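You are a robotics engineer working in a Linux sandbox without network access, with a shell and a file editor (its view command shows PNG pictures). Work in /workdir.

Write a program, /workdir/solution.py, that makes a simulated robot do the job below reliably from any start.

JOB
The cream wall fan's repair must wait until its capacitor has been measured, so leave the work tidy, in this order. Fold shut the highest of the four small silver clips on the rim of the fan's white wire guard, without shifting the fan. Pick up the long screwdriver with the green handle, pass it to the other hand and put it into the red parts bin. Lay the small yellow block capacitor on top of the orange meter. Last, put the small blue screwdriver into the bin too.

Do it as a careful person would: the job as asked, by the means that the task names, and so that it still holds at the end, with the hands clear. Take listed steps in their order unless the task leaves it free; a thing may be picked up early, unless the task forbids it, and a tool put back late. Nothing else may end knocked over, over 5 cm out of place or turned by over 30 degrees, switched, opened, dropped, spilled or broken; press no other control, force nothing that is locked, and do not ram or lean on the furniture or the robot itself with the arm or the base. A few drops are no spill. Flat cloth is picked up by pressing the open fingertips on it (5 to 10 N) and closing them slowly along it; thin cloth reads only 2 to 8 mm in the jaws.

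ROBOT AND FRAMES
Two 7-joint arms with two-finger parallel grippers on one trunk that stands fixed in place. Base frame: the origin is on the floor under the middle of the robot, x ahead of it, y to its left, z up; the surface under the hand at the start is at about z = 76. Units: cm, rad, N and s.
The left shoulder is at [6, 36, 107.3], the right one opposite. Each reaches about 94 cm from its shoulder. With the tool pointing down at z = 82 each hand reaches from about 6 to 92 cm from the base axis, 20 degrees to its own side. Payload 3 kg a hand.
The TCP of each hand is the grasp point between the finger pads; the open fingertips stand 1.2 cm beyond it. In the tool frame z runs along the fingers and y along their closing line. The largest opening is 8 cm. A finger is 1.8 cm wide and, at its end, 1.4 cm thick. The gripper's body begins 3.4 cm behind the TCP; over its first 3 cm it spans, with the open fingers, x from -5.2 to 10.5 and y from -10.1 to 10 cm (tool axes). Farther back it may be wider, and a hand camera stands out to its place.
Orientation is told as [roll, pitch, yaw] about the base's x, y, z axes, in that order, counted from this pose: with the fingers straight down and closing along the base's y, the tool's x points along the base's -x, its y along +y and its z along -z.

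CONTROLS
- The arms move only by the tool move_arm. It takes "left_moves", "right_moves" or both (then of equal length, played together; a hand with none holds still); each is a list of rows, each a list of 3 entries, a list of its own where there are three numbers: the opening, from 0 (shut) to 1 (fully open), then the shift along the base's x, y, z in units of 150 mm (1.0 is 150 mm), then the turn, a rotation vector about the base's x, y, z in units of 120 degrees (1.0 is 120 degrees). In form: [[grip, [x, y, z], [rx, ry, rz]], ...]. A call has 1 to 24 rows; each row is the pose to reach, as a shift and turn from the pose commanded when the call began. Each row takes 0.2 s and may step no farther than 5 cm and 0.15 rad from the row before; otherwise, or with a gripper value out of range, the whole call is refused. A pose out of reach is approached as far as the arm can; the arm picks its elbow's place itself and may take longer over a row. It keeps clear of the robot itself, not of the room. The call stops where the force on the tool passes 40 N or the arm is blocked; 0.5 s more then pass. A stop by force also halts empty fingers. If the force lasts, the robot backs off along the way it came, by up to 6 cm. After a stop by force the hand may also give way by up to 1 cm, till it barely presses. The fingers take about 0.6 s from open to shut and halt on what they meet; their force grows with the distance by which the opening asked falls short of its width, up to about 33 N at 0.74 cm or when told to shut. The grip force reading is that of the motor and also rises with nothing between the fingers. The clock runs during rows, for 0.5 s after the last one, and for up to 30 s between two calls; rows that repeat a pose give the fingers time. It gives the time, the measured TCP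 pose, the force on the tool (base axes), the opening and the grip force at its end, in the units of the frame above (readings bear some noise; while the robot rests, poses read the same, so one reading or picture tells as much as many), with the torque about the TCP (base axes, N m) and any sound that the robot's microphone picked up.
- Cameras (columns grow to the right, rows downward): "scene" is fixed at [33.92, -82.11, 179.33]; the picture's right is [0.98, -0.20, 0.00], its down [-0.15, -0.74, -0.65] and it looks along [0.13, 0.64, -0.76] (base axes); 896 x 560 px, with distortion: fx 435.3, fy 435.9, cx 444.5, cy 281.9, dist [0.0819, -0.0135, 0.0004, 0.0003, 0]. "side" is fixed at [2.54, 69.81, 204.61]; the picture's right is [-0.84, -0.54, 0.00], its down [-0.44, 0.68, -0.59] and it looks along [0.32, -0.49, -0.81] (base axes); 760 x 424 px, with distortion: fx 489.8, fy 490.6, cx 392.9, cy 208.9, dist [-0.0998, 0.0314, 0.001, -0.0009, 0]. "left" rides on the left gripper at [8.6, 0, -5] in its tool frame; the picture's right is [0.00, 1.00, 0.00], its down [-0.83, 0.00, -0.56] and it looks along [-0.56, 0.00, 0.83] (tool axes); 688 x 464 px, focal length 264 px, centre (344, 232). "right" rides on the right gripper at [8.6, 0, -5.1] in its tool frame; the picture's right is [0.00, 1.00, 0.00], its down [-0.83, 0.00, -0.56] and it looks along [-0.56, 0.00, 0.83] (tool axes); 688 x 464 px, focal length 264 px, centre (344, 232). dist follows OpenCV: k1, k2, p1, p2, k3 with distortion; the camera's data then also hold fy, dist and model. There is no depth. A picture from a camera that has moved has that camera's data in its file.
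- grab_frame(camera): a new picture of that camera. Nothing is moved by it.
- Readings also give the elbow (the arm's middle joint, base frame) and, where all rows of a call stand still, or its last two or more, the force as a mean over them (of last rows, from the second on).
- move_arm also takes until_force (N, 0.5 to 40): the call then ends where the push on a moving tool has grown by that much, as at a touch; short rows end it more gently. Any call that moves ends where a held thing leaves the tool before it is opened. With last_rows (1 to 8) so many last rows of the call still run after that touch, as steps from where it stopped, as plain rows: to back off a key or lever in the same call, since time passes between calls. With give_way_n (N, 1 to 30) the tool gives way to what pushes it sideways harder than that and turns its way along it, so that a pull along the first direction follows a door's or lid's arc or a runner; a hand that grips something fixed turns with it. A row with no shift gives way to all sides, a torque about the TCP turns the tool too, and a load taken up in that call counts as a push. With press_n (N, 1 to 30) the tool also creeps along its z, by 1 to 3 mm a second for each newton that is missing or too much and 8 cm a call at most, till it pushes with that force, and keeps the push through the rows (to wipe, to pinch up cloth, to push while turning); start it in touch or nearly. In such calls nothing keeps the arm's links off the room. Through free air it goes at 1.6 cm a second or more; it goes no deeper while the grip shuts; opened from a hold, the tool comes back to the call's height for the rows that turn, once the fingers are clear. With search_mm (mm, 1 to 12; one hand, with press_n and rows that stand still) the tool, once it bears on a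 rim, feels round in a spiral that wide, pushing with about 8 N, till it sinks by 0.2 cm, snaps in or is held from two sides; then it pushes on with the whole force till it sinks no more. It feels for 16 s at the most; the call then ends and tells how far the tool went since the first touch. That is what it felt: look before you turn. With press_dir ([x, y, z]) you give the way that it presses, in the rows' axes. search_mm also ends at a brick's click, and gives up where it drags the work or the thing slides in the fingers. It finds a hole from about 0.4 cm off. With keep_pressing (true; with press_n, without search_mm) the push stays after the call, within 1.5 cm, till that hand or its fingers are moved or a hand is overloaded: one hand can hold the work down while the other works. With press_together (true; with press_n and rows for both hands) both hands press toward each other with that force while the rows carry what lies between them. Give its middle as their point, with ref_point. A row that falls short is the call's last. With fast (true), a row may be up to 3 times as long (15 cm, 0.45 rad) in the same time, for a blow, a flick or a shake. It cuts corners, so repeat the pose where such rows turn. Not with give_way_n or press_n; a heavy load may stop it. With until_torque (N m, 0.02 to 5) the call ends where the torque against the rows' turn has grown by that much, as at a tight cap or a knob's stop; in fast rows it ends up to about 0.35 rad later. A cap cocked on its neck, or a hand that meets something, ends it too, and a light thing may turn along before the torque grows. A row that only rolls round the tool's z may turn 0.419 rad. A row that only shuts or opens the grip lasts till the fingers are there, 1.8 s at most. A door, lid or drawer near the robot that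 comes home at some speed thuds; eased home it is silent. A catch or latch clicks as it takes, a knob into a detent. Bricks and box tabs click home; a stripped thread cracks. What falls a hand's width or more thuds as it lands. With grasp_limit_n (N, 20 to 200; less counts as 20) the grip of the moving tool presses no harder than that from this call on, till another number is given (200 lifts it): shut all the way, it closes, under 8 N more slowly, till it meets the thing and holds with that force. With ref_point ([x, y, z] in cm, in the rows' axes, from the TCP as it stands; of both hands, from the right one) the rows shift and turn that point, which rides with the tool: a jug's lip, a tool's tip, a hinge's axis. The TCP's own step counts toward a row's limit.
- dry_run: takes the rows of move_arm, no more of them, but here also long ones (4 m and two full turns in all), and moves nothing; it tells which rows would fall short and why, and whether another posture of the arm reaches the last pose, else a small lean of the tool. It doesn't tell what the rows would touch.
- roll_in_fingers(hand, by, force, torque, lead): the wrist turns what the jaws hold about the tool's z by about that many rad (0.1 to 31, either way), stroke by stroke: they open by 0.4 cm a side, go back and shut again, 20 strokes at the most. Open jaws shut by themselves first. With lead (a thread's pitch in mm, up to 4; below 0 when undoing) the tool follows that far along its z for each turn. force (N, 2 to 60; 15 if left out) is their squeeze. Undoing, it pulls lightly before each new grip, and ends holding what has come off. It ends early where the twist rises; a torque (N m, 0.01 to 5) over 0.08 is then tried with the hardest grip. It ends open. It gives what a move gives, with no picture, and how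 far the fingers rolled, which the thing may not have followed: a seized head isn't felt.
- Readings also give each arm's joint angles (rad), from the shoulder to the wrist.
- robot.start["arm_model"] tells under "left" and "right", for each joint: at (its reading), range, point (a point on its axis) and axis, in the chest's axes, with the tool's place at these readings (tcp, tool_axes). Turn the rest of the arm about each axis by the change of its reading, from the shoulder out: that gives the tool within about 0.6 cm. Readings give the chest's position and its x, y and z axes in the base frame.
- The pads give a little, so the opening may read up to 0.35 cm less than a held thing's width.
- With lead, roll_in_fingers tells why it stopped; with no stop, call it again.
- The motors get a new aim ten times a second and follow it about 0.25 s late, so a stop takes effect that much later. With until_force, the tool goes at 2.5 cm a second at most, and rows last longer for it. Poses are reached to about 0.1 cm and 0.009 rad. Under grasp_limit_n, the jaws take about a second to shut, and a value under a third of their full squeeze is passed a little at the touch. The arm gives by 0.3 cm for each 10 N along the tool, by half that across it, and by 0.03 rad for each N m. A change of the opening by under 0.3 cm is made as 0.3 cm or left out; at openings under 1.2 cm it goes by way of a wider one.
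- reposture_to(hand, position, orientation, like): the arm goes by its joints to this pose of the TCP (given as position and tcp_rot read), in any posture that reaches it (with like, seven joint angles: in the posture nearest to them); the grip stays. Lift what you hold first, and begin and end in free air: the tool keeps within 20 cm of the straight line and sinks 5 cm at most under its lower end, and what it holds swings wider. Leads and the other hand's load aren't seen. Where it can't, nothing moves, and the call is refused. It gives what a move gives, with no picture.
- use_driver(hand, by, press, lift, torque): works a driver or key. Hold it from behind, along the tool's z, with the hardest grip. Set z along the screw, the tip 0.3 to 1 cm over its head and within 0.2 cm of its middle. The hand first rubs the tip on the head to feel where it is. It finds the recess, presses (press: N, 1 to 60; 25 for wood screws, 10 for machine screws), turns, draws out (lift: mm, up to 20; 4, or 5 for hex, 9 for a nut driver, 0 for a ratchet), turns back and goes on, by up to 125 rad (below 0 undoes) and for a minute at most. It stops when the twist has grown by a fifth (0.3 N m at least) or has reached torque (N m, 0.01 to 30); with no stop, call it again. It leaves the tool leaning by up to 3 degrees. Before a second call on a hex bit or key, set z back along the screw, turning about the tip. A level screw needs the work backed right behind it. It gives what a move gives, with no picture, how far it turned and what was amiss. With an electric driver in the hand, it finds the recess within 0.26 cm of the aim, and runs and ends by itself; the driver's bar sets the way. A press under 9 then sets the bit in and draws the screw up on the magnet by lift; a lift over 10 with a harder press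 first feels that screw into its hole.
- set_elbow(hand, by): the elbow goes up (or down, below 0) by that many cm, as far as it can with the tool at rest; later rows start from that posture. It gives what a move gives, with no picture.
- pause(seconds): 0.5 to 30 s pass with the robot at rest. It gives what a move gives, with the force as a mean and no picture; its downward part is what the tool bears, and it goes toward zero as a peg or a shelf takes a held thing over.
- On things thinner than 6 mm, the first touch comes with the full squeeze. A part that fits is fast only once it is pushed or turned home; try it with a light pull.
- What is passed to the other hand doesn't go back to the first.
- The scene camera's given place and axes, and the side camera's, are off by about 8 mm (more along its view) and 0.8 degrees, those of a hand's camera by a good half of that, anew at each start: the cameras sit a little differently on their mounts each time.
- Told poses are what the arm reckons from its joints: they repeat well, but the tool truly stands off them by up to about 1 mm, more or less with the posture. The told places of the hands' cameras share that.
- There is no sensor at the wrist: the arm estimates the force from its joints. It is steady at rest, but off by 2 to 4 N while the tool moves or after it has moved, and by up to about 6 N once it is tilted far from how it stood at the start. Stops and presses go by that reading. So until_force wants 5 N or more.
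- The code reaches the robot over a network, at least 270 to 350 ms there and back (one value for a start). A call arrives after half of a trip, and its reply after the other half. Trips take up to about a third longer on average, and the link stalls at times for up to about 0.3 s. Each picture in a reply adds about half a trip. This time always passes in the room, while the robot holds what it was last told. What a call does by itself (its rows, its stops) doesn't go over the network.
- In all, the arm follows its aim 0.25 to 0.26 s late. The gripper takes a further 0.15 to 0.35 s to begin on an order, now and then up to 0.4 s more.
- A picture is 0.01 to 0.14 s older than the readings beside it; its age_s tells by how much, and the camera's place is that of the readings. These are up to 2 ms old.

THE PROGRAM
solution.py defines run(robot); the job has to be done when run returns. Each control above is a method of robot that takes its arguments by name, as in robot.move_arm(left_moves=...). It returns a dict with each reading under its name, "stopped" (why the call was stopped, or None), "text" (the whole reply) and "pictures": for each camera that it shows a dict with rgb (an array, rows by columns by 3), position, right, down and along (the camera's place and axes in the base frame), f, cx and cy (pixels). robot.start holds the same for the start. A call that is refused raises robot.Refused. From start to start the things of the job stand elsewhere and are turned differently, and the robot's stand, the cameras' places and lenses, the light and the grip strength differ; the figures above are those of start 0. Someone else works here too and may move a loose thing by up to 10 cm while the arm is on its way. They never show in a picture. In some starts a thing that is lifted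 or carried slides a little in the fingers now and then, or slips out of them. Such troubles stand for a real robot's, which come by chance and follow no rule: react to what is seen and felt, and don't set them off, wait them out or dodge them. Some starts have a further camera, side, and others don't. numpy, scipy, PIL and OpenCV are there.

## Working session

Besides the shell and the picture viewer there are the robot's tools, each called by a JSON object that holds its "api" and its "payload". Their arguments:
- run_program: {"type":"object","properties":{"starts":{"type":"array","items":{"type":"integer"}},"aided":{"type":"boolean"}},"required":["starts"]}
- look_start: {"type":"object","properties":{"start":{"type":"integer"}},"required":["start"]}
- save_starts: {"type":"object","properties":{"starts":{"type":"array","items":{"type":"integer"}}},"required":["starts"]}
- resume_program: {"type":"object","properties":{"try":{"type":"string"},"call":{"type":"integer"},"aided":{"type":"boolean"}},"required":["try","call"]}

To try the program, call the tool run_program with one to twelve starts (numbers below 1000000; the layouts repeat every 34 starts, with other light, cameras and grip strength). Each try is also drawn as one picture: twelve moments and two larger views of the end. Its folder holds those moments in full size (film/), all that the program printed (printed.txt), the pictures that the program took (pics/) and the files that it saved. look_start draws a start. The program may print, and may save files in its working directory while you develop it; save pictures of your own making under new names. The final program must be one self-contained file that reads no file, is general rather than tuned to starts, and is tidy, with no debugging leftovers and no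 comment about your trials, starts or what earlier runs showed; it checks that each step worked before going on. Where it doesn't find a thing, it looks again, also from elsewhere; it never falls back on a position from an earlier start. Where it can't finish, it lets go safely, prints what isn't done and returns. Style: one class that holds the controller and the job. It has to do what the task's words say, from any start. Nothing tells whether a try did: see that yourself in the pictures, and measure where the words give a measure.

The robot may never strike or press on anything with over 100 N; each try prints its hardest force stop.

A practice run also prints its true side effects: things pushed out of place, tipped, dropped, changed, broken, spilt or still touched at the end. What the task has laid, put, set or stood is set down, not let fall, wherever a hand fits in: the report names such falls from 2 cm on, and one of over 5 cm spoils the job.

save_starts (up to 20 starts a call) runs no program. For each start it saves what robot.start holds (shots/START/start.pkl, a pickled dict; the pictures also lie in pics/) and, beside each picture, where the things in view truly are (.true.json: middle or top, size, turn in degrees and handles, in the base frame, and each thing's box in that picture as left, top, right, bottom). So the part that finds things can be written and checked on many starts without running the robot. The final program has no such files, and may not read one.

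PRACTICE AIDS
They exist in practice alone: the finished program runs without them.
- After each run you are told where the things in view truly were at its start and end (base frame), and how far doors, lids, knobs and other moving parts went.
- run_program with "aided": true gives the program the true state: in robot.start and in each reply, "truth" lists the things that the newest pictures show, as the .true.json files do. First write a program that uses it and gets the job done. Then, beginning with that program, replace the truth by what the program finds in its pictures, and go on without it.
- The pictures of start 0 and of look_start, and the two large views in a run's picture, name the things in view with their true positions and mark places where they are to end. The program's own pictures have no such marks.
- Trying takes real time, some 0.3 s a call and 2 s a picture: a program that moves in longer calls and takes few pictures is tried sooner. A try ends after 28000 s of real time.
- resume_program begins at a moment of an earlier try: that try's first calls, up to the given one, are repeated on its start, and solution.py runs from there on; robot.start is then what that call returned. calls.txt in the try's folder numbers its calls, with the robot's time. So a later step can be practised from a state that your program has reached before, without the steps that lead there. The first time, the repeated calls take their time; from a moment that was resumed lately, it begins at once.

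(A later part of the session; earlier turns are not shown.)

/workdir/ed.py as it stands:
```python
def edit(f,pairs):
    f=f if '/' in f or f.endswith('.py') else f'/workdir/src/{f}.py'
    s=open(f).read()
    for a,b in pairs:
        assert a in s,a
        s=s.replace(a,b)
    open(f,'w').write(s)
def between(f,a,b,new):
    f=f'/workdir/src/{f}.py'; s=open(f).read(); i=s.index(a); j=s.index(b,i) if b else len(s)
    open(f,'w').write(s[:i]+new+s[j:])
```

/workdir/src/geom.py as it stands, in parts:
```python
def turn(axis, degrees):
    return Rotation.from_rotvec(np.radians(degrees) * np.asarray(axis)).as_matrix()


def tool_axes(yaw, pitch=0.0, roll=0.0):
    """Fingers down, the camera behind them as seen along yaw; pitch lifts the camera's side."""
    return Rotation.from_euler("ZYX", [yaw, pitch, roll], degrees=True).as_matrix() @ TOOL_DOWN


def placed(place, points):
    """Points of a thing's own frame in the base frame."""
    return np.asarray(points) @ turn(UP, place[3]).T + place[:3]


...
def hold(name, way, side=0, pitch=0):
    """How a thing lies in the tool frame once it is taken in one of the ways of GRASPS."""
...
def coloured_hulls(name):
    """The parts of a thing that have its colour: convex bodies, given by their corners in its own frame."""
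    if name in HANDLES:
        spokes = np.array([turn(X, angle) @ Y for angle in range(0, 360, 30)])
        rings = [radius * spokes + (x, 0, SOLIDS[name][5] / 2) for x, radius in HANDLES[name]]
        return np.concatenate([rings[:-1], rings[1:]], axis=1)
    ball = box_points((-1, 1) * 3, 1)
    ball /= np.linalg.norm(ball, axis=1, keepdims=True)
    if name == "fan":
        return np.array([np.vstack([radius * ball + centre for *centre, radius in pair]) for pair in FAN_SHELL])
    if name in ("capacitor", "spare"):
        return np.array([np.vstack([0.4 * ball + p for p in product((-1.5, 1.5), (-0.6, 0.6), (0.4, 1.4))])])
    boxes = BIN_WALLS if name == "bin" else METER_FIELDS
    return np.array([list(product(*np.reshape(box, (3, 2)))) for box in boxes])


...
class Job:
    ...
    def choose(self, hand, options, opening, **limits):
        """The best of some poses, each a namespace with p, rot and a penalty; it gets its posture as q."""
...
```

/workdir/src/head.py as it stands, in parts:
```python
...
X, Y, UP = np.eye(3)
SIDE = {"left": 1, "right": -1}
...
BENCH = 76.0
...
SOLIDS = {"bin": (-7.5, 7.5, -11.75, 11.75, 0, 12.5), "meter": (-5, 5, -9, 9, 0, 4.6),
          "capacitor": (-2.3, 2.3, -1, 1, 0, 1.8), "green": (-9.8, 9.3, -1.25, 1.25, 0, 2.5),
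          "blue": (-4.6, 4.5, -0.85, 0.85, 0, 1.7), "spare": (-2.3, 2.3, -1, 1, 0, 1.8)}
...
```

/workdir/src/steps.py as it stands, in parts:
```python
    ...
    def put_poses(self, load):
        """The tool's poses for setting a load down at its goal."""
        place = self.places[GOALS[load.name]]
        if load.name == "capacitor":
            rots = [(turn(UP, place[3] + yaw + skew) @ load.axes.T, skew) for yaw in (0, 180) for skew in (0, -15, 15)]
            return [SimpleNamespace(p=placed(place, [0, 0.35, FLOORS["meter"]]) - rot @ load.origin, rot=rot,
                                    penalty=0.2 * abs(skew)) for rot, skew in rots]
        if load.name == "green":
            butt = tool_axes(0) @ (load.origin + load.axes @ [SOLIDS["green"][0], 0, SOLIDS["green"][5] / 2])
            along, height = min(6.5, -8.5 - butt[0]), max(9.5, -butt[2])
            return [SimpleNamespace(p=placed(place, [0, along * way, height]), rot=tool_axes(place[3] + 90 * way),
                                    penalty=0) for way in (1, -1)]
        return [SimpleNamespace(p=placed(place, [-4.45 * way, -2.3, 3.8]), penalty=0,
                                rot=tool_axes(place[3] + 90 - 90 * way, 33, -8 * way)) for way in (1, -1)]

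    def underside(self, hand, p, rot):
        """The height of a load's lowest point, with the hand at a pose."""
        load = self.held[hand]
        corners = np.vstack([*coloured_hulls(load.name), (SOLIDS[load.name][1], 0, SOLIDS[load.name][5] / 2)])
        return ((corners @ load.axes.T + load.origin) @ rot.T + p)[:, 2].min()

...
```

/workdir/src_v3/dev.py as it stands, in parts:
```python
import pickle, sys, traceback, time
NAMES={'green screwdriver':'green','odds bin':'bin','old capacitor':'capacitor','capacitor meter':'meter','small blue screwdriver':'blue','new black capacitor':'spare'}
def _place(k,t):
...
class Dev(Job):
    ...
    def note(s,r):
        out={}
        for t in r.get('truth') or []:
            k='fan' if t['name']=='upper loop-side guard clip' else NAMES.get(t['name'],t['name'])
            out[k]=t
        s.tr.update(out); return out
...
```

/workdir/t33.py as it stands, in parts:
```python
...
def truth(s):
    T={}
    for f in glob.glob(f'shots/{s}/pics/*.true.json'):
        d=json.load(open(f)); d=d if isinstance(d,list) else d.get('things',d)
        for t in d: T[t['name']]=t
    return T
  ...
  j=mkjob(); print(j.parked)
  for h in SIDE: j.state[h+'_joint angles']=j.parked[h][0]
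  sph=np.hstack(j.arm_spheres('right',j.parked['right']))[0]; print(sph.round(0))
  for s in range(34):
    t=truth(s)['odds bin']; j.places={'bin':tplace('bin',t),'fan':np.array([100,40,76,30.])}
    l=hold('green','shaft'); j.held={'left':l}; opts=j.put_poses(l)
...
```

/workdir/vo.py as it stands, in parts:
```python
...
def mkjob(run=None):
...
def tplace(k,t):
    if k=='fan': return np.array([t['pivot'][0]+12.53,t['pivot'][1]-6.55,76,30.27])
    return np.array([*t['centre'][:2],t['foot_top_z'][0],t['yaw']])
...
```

```bash
cd /workdir; cat > e33.py <<'E'
from ed import *
edit('steps',[('''            return [SimpleNamespace(p=placed(place, [0, along * way, height]), rot=tool_axes(place[3] + 90 * way),
                                    penalty=0) for way in (1, -1)]
''','''            return [SimpleNamespace(p=placed(place, turn(UP, yaw + skew) @ [along, 0, height]),
                                    rot=tool_axes(place[3] + yaw + skew), penalty=(skew / 14) ** 2)
                    for yaw in (90, -90) for skew in (0, -12, 12, -24, 24)]
''')])
E
python3 e33.py; cat > t34.py <<'E'
from t33 import *
j=mkjob(); rng=np.random.default_rng(0)
for h in SIDE: j.state[h+'_joint angles']=j.parked[h][0]
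def best(hand,l,goal):
    j.held={hand:l}; opts=j.put_poses(l)
    rise=(BENCH+SOLIDS[goal][5]+3.3-j.underside(hand,opts[0].p,opts[0].rot))*UP
    try: b=j.choose(hand,opts,l.width+1.6,skip=[goal,'bench','green'],margin=2,entry=rise)
    except RuntimeError: return np.inf,0
    return round(float(b.cost),1),round(float(b.penalty),1)
bad={'green':[],'blue':[],'cap':[]}; n=0
for s in range(34):
    T=truth(s); B=tplace('bin',T['odds bin']); M=tplace('meter',T['capacitor meter']); F=tplace('fan',T['upper loop-side guard clip']) if 'upper loop-side guard clip' in T else np.array([95,30,76,30.])
    for k in range(7):
        a=rng.uniform(0,6.28); d=np.array([np.cos(a),np.sin(a),0,0])*rng.uniform(5,10)*(k>0)
        j.places={'bin':B+d,'meter':M,'fan':F}
        g=best('left',hold('green','shaft'),'bin'); b=min(best(h,hold('blue','blue'),'bin') for h in SIDE)
        j.places={'bin':B,'meter':M+d,'fan':F}
        c=min(best(h,hold('capacitor','capacitor'),'meter') for h in SIDE)
        if k==0: print(s,g,b,c)
        else:
            n+=1
            for nm,v in(('green',g),('blue',b),('cap',c)):
                if not np.isfinite(v[0]): bad[nm].append((s,((M if nm=='cap' else B)+d).round().astype(int)[[0,1,3]].tolist()))
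print(n,bad)
E
python3 t34.py | paste - - - 
```

```text
0 (0.9, 0.0) (0.4, 0.0) (0.9, 0.0)	1 (0.2, 0.0) (0.1, 0.0) (1.1, 0.0)	2 (0.4, 0.0) (0.2, 0.0) (2.6, 0.0)
3 (0.6, 0.0) (0.1, 0.0) (0.2, 0.0)	4 (1.8, 0.7) (0.8, 0.0) (0.1, 0.0)	5 (0.7, 0.0) (0.1, 0.0) (0.3, 0.0)
6 (0.1, 0.0) (0.1, 0.0) (0.2, 0.0)	7 (0.4, 0.0) (0.1, 0.0) (2.0, 0.0)	8 (0.1, 0.0) (0.1, 0.0) (2.3, 0.0)
9 (1.9, 0.0) (0.5, 0.0) (0.1, 0.0)	10 (1.9, 0.0) (0.9, 0.0) (0.3, 0.0)	11 (0.1, 0.0) (0.1, 0.0) (1.6, 0.0)
12 (0.2, 0.0) (0.1, 0.0) (0.6, 0.0)	13 (0.4, 0.0) (0.1, 0.0) (0.8, 0.0)	14 (0.3, 0.0) (0.1, 0.0) (0.7, 0.0)
15 (1.3, 0.0) (0.1, 0.0) (1.7, 0.0)	16 (0.1, 0.0) (0.1, 0.0) (1.4, 0.0)	17 (0.5, 0.0) (0.1, 0.0) (1.4, 0.0)
18 (1.1, 0.0) (0.3, 0.0) (1.3, 0.0)	19 (0.6, 0.0) (0.1, 0.0) (0.1, 0.0)	20 (0.1, 0.0) (0.1, 0.0) (3.7, 0.0)
21 (0.8, 0.0) (0.3, 0.0) (0.5, 0.0)	22 (0.4, 0.0) (0.1, 0.0) (0.6, 0.0)	23 (0.1, 0.0) (0.1, 0.0) (2.0, 0.0)
24 (0.5, 0.0) (0.2, 0.0) (1.6, 0.0)	25 (0.8, 0.0) (0.1, 0.0) (0.1, 0.0)	26 (0.1, 0.0) (0.1, 0.0) (0.6, 0.0)
27 (0.7, 0.0) (0.2, 0.0) (0.8, 0.0)	28 (0.1, 0.0) (0.0, 0.0) (0.1, 0.0)	29 (0.3, 0.0) (0.0, 0.0) (0.2, 0.0)
30 (0.6, 0.0) (0.2, 0.0) (0.5, 0.0)	31 (0.4, 0.0) (0.2, 0.0) (inf, 0)	32 (0.2, 0.0) (0.1, 0.0) (2.8, 0.0)
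33 (0.1, 0.0) (0.1, 0.0) (0.0, 0.0)	204 {'green': [], 'blue': [(0, [29, -29, -90]), (0, [26, -26, -90]), (32, [28, -27, 73]), (32, [23, -21, 73])], 'cap': [(2, [24, 34, 14]), (6, [44, 13, 146]), (14, [36, 43, 29]), (19, [40, 1, 0]), (19, [45, 1, 0]), (19, [44, 4, 0]), (20, [31, 42, 158]), (31, [22, 44, 177]), (31, [29, 51, 177]), (31, [26, 37, 177]), (31, [36, 41, 177]), (31, [19, 41, 177]), (31, [20, 44, 177])]}	
```

```bash
cd /workdir && ls && wc -l src/*.py && cat mk.sh && cat t34.py
```

```text
__pycache__
cal0.pkl
carve.npz
col.py
dv.py
e1.py
e2.py
e30.py
e31.py
e32.py
e33.py
ed.py
fake.py
fan0.pkl
fan1.pkl
fanfit.py
fanview.py
fk.sh
lg.sh
lib0.py
mi.sh
mk.sh
mont.py
o1.txt
o2.txt
offl.py
pics
runs
sfm.py
shots
sm.sh
solution.py
src
src_v1
src_v2
src_v3
start0
summ.py
t1.py
t10.py
t11.py
t12.py
t13.py
t14.py
t15.py
t16.py
t17.py
t18.py
t19.py
t2.py
t20.py
t21.py
t22.py
t23.py
t24.py
t25.py
t26.py
t27.py
t28.py
t29.py
t3.py
t30.py
t31.py
t32.py
t33.py
t34.py
t4.py
t5.py
t6.py
t7.py
t8.py
t9.py
tr.py
v
vl.py
vo.py
   98 src/cam.py
   77 src/dev.py
   18 src/exp.py
  248 src/geom.py
  108 src/head.py
   35 src/inj.py
  141 src/motion.py
  391 src/steps.py
  178 src/vis.py
    7 src/vis0.py
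 1301 total
#!/bin/bash
# usage: mk.sh parts...
cd /workdir; rm -f solution.py; for p in "$@"; do cat src/$p.py >> solution.py; done; python3 -m py_compile solution.py && wc -l solution.py
from t33 import *
j=mkjob(); rng=np.random.default_rng(0)
for h in SIDE: j.state[h+'_joint angles']=j.parked[h][0]
def best(hand,l,goal):
    j.held={hand:l}; opts=j.put_poses(l)
    rise=(BENCH+SOLIDS[goal][5]+3.3-j.underside(hand,opts[0].p,opts[0].rot))*UP
    try: b=j.choose(hand,opts,l.width+1.6,skip=[goal,'bench','green'],margin=2,entry=rise)
    except RuntimeError: return np.inf,0
    return round(float(b.cost),1),round(float(b.penalty),1)
bad={'green':[],'blue':[],'cap':[]}; n=0
for s in range(34):
    T=truth(s); B=tplace('bin',T['odds bin']); M=tplace('meter',T['capacitor meter']); F=tplace('fan',T['upper loop-side guard clip']) if 'upper loop-side guard clip' in T else np.array([95,30,76,30.])
    for k in range(7):
        a=rng.uniform(0,6.28); d=np.array([np.cos(a),np.sin(a),0,0])*rng.uniform(5,10)*(k>0)
        j.places={'bin':B+d,'meter':M,'fan':F}
        g=best('left',hold('green','shaft'),'bin'); b=min(best(h,hold('blue','blue'),'bin') for h in SIDE)
        j.places={'bin':B,'meter':M+d,'fan':F}
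        c=min(best(h,hold('capacitor','capacitor'),'meter') for h in SIDE)
        if k==0: print(s,g,b,c)
        else:
            n+=1
            for nm,v in(('green',g),('blue',b),('cap',c)):
                if not np.isfinite(v[0]): bad[nm].append((s,((M if nm=='cap' else B)+d).round().astype(int)[[0,1,3]].tolist()))
print(n,bad)
```

```bash
cd /workdir && cat src/head.py src/geom.py
```

```text
"""Leave the fan repair tidy: shut the top guard clip, hand the green screwdriver over and put it in
the bin, lay the capacitor on the meter, put the blue screwdriver in the bin.

Lengths are in cm and angles in degrees unless they are joint angles. A place is (x, y, z, yaw): where
a thing's own origin rests and how it is turned. Everything is found with the two hand cameras.
"""
from contextlib import suppress
from itertools import combinations, product
from types import SimpleNamespace

import cv2
import numpy as np
from scipy.optimize import least_squares, minimize
from scipy.spatial.transform import Rotation

X, Y, UP = np.eye(3)
SIDE = {"left": 1, "right": -1}
OTHER = {"left": "right", "right": "left"}
TOOL_DOWN = np.diag([-1.0, 1.0, -1.0])
BENCH = 76.0
CAMERA_IN_TOOL = np.array([8.6, 0.0, -5.05])
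SIGHT = np.array([-0.342, 0.0, 0.94])
PAD_CORNER = np.array([0.9, 0.86, -0.365])
HOVER = 14.0
OPEN_BENCH = np.array([52.0, 8.0, BENCH])
PARKING = np.array([30.0, 78.0, 124.0])
MOST_ROWS = 24

# The hand as boxes in the tool frame: (x0, x1, y0, y1, z0, z1).
HAND_BOXES = [(-2, 2, -10.2, 10.2, -11, -3.4), (-5.2, -2.8, -1.8, 1.8, -8.5, -4.6),
              (8.0, 11.0, -1.4, 1.4, -8.3, -5.1), (3, 8, -0.6, 0.6, -10, -8),
              (-4.5, 4.5, -4.5, 4.5, -16, -11), (-3.2, 3.2, -10, 10, -16, -11)]
# Spheres that cover the forearm (back from the wrist, to its side) and the gripper (tool frame).
FOREARM = [(0, 0), (0, 7), (10, 6), (19, 2), (28, 0), (37, 0)]
GRIPPER = [(0, -7, -8), (0, 7, -8), (6, 0, -7), (0, 0, -16)]
LINK_RADIUS = 6.0

# The fan in its own frame, whose origin lies on the bench under the middle of the guard's rim.
RIM_CENTRE = np.array([0.0, 0.0, 17.21])
RIM_RADIUS = 18.93
FAN_HEIGHT = 35.0
FAN_AXIS = np.array([0.859, 0.0, 0.512])
CLIP_HINGE = np.array([-7.52, 11.96, 29.69])
CLIP_RADIAL = np.array([-0.397, 0.632, 0.666])
FAN_BODY = [(-6.4, 0, 13.2, 7.5), (-10.3, 0, 10.9, 7.5), (-14.6, 0, 8.4, 7), (-18.5, -1, 7, 6.5),
            (-11, 0, 17, 6), (-15, -1, 13, 6), (-11, -12, 11, 5), (-15.6, -19.8, 5.5, 6), (-12.8, -24.9, 9, 6),
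            (-10, -30, 13, 6), (-15.1, -18.9, 12, 6), (-12, -26, 16, 6)]

# The other things as boxes in their own frames. A screwdriver's x runs from its handle to its tip.
SOLIDS = {"bin": (-7.5, 7.5, -11.75, 11.75, 0, 12.5), "meter": (-5, 5, -9, 9, 0, 4.6),
          "capacitor": (-2.3, 2.3, -1, 1, 0, 1.8), "green": (-9.8, 9.3, -1.25, 1.25, 0, 2.5),
          "blue": (-4.6, 4.5, -0.85, 0.85, 0, 1.7), "spare": (-2.3, 2.3, -1, 1, 0, 1.8)}
FLOORS = {"bin": 0.7, "meter": 3.6, "bench": 0.0}

# The screwdrivers' handles as (x, radius), and the fan's cream parts as pairs of balls (x, y, z, radius).
HANDLES = {"green": [(-9.55, 0.45), (-9.25, 0.9), (-8.5, 1.25), (-4.1, 1.25), (-3.1, 0.9), (-2.3, 0.88),
                     (-1.5, 1.1), (-0.55, 1.05), (-0.35, 0.7)],
           "blue": [(-4.45, 0.4), (-4.2, 0.68), (-3.6, 0.85), (-1.6, 0.87), (-0.8, 0.62), (-0.3, 0.78),
                    (0.35, 0.75), (0.5, 0.5)]}
FAN_SHELL = [[(-11.2, 1.2, 18.5, 4.4), (-18, -1.8, 9.2, 5.5)], [(-11.8, -1.5, 16.8, 5.1), (-15, -3, 6.8, 4.4)],
             [(-7.8, -11.5, 13, 1.9), (-13.8, -15.2, 12, 3.4)], [(-16.5, -11.8, 10.5, 0.9), (-13.5, -28, 17.8, 1.9)]]
# The bin's walls and floor, and the grey and white fields on the meter, as boxes.
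BIN_WALLS = [(-7.5, -7.15, -11.75, 11.75, 0, 12.5), (7.15, 7.5, -11.75, 11.75, 0, 12.5),
             (-7.5, 7.5, 10.45, 11.75, 0, 12.5), (-7.5, 7.5, -11.75, 11.75, 0, 6.5)]
METER_FIELDS = [(-4.6, 4.6, 1.65, 8.65, 3.6, 3.9), (-3.5, 3.5, -0.4, 0.9, 3.6, 3.6), (-3.2, 2.2, -5.4, -0.9, 3.6, 4)]

# A pixel has a thing's colour if all tests are positive. r, g and b are shares of the brightest channel.
COLOURS = {
    "bin": lambda r, g, b, top: [20 * (r - g - 0.15), 25 * (0.26 * (r - b) - (g - b))],
    "meter": lambda r, g, b, top: [12 * (channel - 0.66) for channel in (r, g, b)],
    "capacitor": lambda r, g, b, top: [16 * (g - b - 0.6 * (r - b)), 10 * (g - b - 0.28), 10 * (r - g + 0.08)],
    "green": lambda r, g, b, top: [7 * (g - r - 0.17), 12 * (g - b - 0.06)],
    "blue": lambda r, g, b, top: [9 * (b - r - 0.06), 12 * (b - g + 0.04), 12 * (g - r + 0.01)],
    "fan": lambda r, g, b, top: [np.maximum(25 * (g - b - 0.05), (top - 240) / 15), (top - 125) / 25,
                                 12 * (b - 0.5), 25 * (0.07 - r + g)],
    "spare": lambda r, g, b, top: [12 * (channel - 0.66) for channel in (r, g, b)]}

# The turns by which a thing's outline looks nearly the same.
LOOKALIKE_TURNS = {"bin": [0, 90, 180, 270], "meter": [0, 180], "green": [0, 180], "blue": [0, 180]}

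# Ways to take a thing. A side is the hand's yaw on it, the spot along it, its width there, the opening and a
# penalty. The first pitch is preferred, and the fingertips stay a gap above the bench.
GRASPS = {
    "green": dict(sides=[(180, -5.5, 2.37, 5.5, 0), (180, -6.5, 2.37, 5.5, 0.4), (180, -7.5, 2.37, 5.5, 0.8)],
                  pitches=(30, 20, 40, 10), gap=0.5),
    "shaft": dict(sides=[(0, 7.1, 0.46, 4, 0)], pitches=(33, 42), gap=0.2),
    "makeshift": dict(sides=[(0, -6, 2.37, 5.5, 0), (180, -6, 2.37, 5.5, 0), (0, -2.4, 2.1, 5, 0.5),
                             (180, -2.4, 2.1, 5, 0.5), (0, 2.5, 0.46, 4, 1)],
                      pitches=(20, 0, 40, 50, -15), gap=0.5),
    "capacitor": dict(sides=[(0, 0, 1.94, 4.5, 0), (180, 0, 1.94, 4.5, 0), (90, 0, 4.6, 6.5, 1.5),
                             (270, 0, 4.6, 6.5, 1.5)],
                      pitches=(0, 15, 30, 45, -15, -30), gap=0.55),
    "blue": dict(sides=[(0, -3.1, 1.57, 4.6, 0), (180, 3.0, 0.21, 3.6, 1.2)], pitches=(15, 5, 25, -8, -20), gap=0.2)}

GOALS = {"green": "bin", "capacitor": "meter", "blue": "bin"}

# Looks, as (line of sight, the left hand's yaw, distance): over the whole bench, and at its front part.
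OVERVIEW = [((0.5, 0, -0.86), 0, 66), ((0.2, 0, -0.98), -165, 60)]
SURVEY = [((0.34, 0, -0.94), 0, 46), ((-0.28, -0.2, -0.94), 35, 36), ((0, 0, -1), -20, 44),
          ((0.34, 0, -0.94), -90, 36), ((0, -0.34, -0.94), -165, 36)]
# The y at which the left and the right hand look for the fan, and the x and y at which lost things are sought.
LOOKOUTS = [(20, -20), (45, 5), (30, -40), (60, -5)]
SEARCH = (40, 62, 84), (-45, -18, 9, 36, 63)
CLIP_SIGHTS = [(0, 0, -1), (0.51, 0, -0.86), (0.92, 0, -0.39), (0.4, -0.63, -0.67)]
# The x and y at which a load may be laid down for a while.
SPARE_SPOTS = range(46, 71, 6), range(-27, 44, 7)
# Where the hands may meet: the screwdriver's heading and roll, its x and y, and its height over the bench.
MEETINGS = (-20, 10, 40, 70), (20, 45), range(42, 76, 8), range(-20, 30, 8), (9, 13, 18, 24)


def turn(axis, degrees):
    return Rotation.from_rotvec(np.radians(degrees) * np.asarray(axis)).as_matrix()


def tool_axes(yaw, pitch=0.0, roll=0.0):
    """Fingers down, the camera behind them as seen along yaw; pitch lifts the camera's side."""
    return Rotation.from_euler("ZYX", [yaw, pitch, roll], degrees=True).as_matrix() @ TOOL_DOWN


def placed(place, points):
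    """Points of a thing's own frame in the base frame."""
    return np.asarray(points) @ turn(UP, place[3]).T + place[:3]


def box_points(box, spacing):
    """A grid of points on the faces of a box."""
    ticks = [np.linspace(a, b, 1 + int(np.ceil((b - a) / spacing))) for a, b in np.reshape(box, (3, 2))]
    return np.array([p for p in product(*ticks) if any(v in (t[0], t[-1]) for v, t in zip(p, ticks))])


def finger_points(opening):
    """The corners of both fingers in the tool frame, at the tip, the middle and the root."""
    return np.array([[(x, side * (opening / 2 + out), z)
                      for z, thick in ((1.2, 1.4), (-1.0, 1.6), (-3.4, 2.7))
                      for x in (-0.9, 0.9) for out in (0, thick)] for side in (-1, 1)])


def hold(name, way, side=0, pitch=0):
    """How a thing lies in the tool frame once it is taken in one of the ways of GRASPS."""
    (yaw, along, width, _, _), gap = GRASPS[way]["sides"][side], GRASPS[way]["gap"]
    axes = tool_axes(yaw, GRASPS[way]["pitches"][pitch])
    tcp = along * X + SOLIDS[name][5] / 2 * UP - 0.5 * axes[:, 2]
    tcp[2] = max(tcp[2], gap - (finger_points(0) @ axes.T)[..., 2].min())
    return SimpleNamespace(name=name, axes=axes.T, origin=-tcp @ axes, width=width)


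def tool_poses(load, places):
    """The tool's positions and axes that have its load lie at each of some places."""
    places = np.array(places, float)
    rots = Rotation.from_rotvec(np.outer(places[:, 3], UP), degrees=True).as_matrix() @ load.axes.T
    return places[:, :3] - rots @ load.origin, rots


def finger_hulls(opening):
    """The fingers and their links as the hand's camera sees them: convex bodies in the tool frame."""
    levels = ((1.3, 1.0, 0, 1.6), (-1.0, 1.0, 0, 2.0), (-3.4, 1.3, 0.2, 3.6), (-5.0, 1.6, 0.2, 5.5))
    return np.array([[(x, side * (opening / 2 + out), z) for z, half, *outs in levels[k:k + 2]
                      for x in (-half, half) for out in outs] for side in (-1, 1) for k in range(3)])


def coloured_hulls(name):
    """The parts of a thing that have its colour: convex bodies, given by their corners in its own frame."""
    if name in HANDLES:
        spokes = np.array([turn(X, angle) @ Y for angle in range(0, 360, 30)])
        rings = [radius * spokes + (x, 0, SOLIDS[name][5] / 2) for x, radius in HANDLES[name]]
        return np.concatenate([rings[:-1], rings[1:]], axis=1)
    ball = box_points((-1, 1) * 3, 1)
    ball /= np.linalg.norm(ball, axis=1, keepdims=True)
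    if name == "fan":
        return np.array([np.vstack([radius * ball + centre for *centre, radius in pair]) for pair in FAN_SHELL])
    if name in ("capacitor", "spare"):
        return np.array([np.vstack([0.4 * ball + p for p in product((-1.5, 1.5), (-0.6, 0.6), (0.4, 1.4))])])
    boxes = BIN_WALLS if name == "bin" else METER_FIELDS
    return np.array([list(product(*np.reshape(box, (3, 2)))) for box in boxes])


def draw(shape, hulls):
    """A picture of convex bodies, given by their corners in pixels: 255 on them and 0 beside them."""
    canvas = np.zeros(shape, np.uint8)
    for corners in hulls:
        cv2.fillConvexPoly(canvas, cv2.convexHull(np.int32(16 * corners)), 255, cv2.LINE_AA, 4)
    return canvas


def halo(canvas, width):
    """The band round what is drawn."""
    distance = cv2.distanceTransform(np.uint8(canvas < 128), cv2.DIST_L2, 3)
    return (distance > 1) & (distance < 1 + max(width, 1.5))


def descend(cost, start, steps):
    """The nearest minimum of a function, searched with first steps of the given sizes."""
    steps = np.array(steps, float)
    simplex = np.vstack([np.zeros(len(steps)), np.eye(len(steps))])
    found = minimize(lambda change: cost(start + change * steps), simplex[0], method="Nelder-Mead",
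                     options=dict(initial_simplex=simplex, xatol=0.03, fatol=np.inf))
    return start + found.x * steps


class Job:
    """The controller of both arms and the job that they do."""

    def __init__(self, robot):
        self.robot = robot
        self.state = robot.start
        self.arms = {hand: self.read_arm(hand) for hand in SIDE}
        self.parked = {hand: self.solve(hand, PARKING * [(1, side, 1)], TOOL_DOWN[None])[0]
                       for hand, side in SIDE.items()}
        self.opening = {hand: min(8.0, self.state[hand + "_grip_width"]) for hand in SIDE}
        self.hand_points = np.vstack([box_points(box, 2.6) for box in HAND_BOXES])
        self.mount = {hand: np.zeros(6) for hand in SIDE}
        self.tints = {hand: [np.ones(3)] for hand in SIDE}
        self.lookouts = iter(LOOKOUTS)
        self.overviews = []
        self.places = {}
        self.held = {}
        self.refused = {hand: [] for hand in SIDE}
        self.keeper = None
        self.passed = False
        self.setbacks = 0
        self.clicked = False

    # ---- kinematics

    def read_arm(self, hand):
        model = self.state["arm_model"][hand]
        chest, origin = np.array(self.state["chest axes"]).T, np.array(self.state["chest position"])
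        axes = np.array(model["axis"]) @ chest.T
        axes /= np.linalg.norm(axes, axis=1, keepdims=True)
        low, high = np.array(model["range"]).T
        return SimpleNamespace(
            at=np.array(model["at"]), low=low, high=high, axes=axes,
            points=np.array(model["point"]) @ chest.T + origin, tcp=chest @ model["tcp"] + origin,
            tool=Rotation.from_matrix(chest @ np.array(model["tool_axes"]).T).as_matrix())

    def joints(self, hand):
        return np.array([self.state[hand + "_joint angles"]])

    def pose(self, hand):
        return (np.array(self.state[hand + "_position"]),
                Rotation.from_euler("xyz", self.state[hand + "_tcp_rot"]).as_matrix() @ TOOL_DOWN)

    def chain(self, hand, q):
        """For each row of joint angles: the TCP, the tool's axes, and the joints' points and axes."""
        arm = self.arms[hand]
        rot, shift = np.tile(np.eye(3), (len(q), 1, 1)), np.zeros((len(q), 3))
        points, axes = np.empty((2, len(q), 7, 3))
        for i, change in enumerate((q - arm.at).T):
            points[:, i], axes[:, i] = rot @ arm.points[i] + shift, rot @ arm.axes[i]
            rot = rot @ Rotation.from_rotvec(np.outer(change, arm.axes[i])).as_matrix()
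            shift = points[:, i] - rot @ arm.points[i]
        return rot @ arm.tcp + shift, rot @ arm.tool, points, axes

    def solve(self, hand, p, rot, seed=None):
        """Joint angles for many poses and how strained each posture is (infinitely, if out of reach)."""
        arm = self.arms[hand]
        if seed is None:
            seeds = [np.tile([0, 0.3, 0, 1.7, 0, 1.6, wrist], (len(p), 1)) for wrist in (0.7, -2.3)]
            q, strain = map(np.array, zip(*[self.solve(hand, p, rot, s) for s in seeds]))
            best = strain.argmin(0), np.arange(len(p))
            return q[best], strain[best]
        middle, half = (arm.high + arm.low) / 2, (arm.high - arm.low) / 2
        low, high = arm.low + 0.05, arm.high - 0.05
        low[3] = 0.5
        q = np.array(seed, float)
        for step in range(40):
            tcp, tool, points, axes = self.chain(hand, q)
            error = np.hstack([(p - tcp) / 30, Rotation.from_matrix(rot @ tool.transpose(0, 2, 1)).as_rotvec()])
            jac_t = np.concatenate([np.cross(axes, tcp[:, None] - points) / 30, axes], axis=2)
            ease = -(((q - middle) / half) ** 9 + q * [0, 0, 0.25, 0, 0.02, 0, 0]) * (step < 30)
            rest = error[..., None] - jac_t.transpose(0, 2, 1) @ ease[..., None]
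            change = ease + (jac_t @ np.linalg.solve(jac_t.transpose(0, 2, 1) @ jac_t + 1e-3 * np.eye(6), rest))[..., 0]
            q = np.clip(q + change / np.maximum(1, np.abs(change).max(1, keepdims=True) / 0.4), low, high)
        elbow = 2 * np.maximum(0, 0.9 - q[:, 3]) + 4 * np.maximum(0, q[:, 3] - 2.7)
        strain = (((q - middle) / half) ** 8).sum(1) + 0.3 * q[:, 2] ** 2 + elbow
        return q, np.where(np.linalg.norm(error, axis=1) < 0.004, strain, np.inf)

    # ---- room around the arms

    def distance(self, points, skip=()):
        """How far points are from the nearest thing. A fan that has not been found may be anywhere."""
        gap = np.full(points.shape[:-1], 50.0) if "fan" in self.places else points[..., 2] - BENCH - FAN_HEIGHT
        for name, place in self.places.items():
            if name in skip:
                continue
            local = (points - place[:3]) @ turn(UP, place[3])
            if name == "fan":
                for *centre, radius in FAN_BODY:
                    gap = np.minimum(gap, np.linalg.norm(local - centre, axis=-1) - radius)
                depth = (local - RIM_CENTRE) @ FAN_AXIS
                out = np.linalg.norm(local - RIM_CENTRE - depth[..., None] * FAN_AXIS, axis=-1)
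                beyond = np.stack([out - RIM_RADIUS + 3, np.abs(depth + 1) - 1], axis=-1)
                gap = np.minimum(gap, np.linalg.norm(np.maximum(beyond, 0), axis=-1) - 3.5)
            else:
                low, high = np.reshape(SOLIDS[name], (3, 2)).T
                beyond = np.maximum(low - local, local - high)
                gap = np.minimum(gap, np.linalg.norm(np.maximum(beyond, 0), axis=-1) + np.minimum(beyond.max(-1), 0))
        return gap

    def arm_spheres(self, hand, q):
        """Centres of the spheres that cover the forearm with the wrist, the gripper, and the rest of the arm."""
        tcp, tool, joints, axes = self.chain(hand, q)
        axes[:, 4] *= np.sign(np.sum(axes[:, 4] * (joints[:, 5] - joints[:, 3]), axis=1, keepdims=True))
        shoulder, across = joints[:, 1:2], 7 * axes[:, 1:2]
        upper = np.linspace(joints[:, 1], joints[:, 3], 4, axis=1)
        return (joints[:, 5:6] - np.array(FOREARM) @ axes[:, 4:6],
                np.array(GRIPPER) @ tool.transpose(0, 2, 1) + tcp[:, None],
                np.hstack([upper + across, upper - across, shoulder - np.outer((12, 24), UP)]))

    def room(self, hand, q, opening, skip=()):
        """For each posture, the least gap between the arm, its hand or its load and what stands about.

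        What is skipped are things, the bench as far as the fingers go, or the other arm, taken as parked.
        """
        tcp, tool, _, _ = self.chain(hand, q)
        tips = finger_points(opening).reshape(-1, 3)
        if hand in self.held:
            load = self.held[hand]
            tips = np.vstack([tips, box_points(SOLIDS[load.name], 4) @ load.axes.T + load.origin])
        points = np.vstack([self.hand_points, tips]) @ tool.transpose(0, 2, 1) + tcp[:, None]
        forearm, gripper, _ = self.arm_spheres(hand, q)
        off_the_bench = len(self.hand_points) if "bench" in skip else None
        other = OTHER[hand]
        spheres = np.hstack(self.arm_spheres(other, self.parked[other] if "arm" in skip else self.joints(other)))[0]
        apart = [np.linalg.norm(own[:, :, None] - spheres, axis=-1).min(2) - LINK_RADIUS - 0.5
                 for own in (np.hstack([forearm, gripper]), points[:, len(self.hand_points):])]
        return np.hstack([self.distance(points, skip), points[:, :off_the_bench, 2] - BENCH,
                          self.distance(forearm) - LINK_RADIUS, forearm[..., 2] - BENCH - LINK_RADIUS,
                          apart[0] - LINK_RADIUS, apart[1]]).min(1)

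    def costs(self, hand, p, rot, opening, skip=(), margin=1.5, entry=HOVER * UP):
        """The postures from which poses are entered, and what speaks against each pose."""
        q, cost = self.solve(hand, p, rot)
        ok = np.isfinite(cost)
        if ok.any():
            room = self.room(hand, q[ok], opening, skip)
            q[ok], strain = self.solve(hand, (p + entry)[ok], rot[ok], q[ok])
            room = np.minimum(room, self.room(hand, q[ok], opening, skip))
            cost[ok] += strain + np.where(room > margin / 8, 6 * np.maximum(0, 1 - room / margin) ** 2, np.inf)
        cost += (np.maximum(0, -SIDE[hand] * p[:, 1] - 10) / 15) ** 2
        for posture in self.refused[hand]:
            cost[np.abs(q - posture).max(1) < 0.3] += 10
        return q, cost

    def choose(self, hand, options, opening, **limits):
        """The best of some poses, each a namespace with p, rot and a penalty; it gets its posture as q."""
        if not options:
            raise RuntimeError(f"the {hand} hand has no clear way there")
        p, rot = np.array([o.p for o in options]), np.array([o.rot for o in options])
        q, cost = self.costs(hand, p, rot, opening, **limits)
        cost += [o.penalty for o in options] + 0.03 * np.abs(q - self.joints(hand)).max(1)
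        best = cost.argmin()
        if not np.isfinite(cost[best]):
            raise RuntimeError(f"the {hand} hand has no clear way there")
        options[best].q, options[best].cost = q[best], cost[best]
        return options[best]
```

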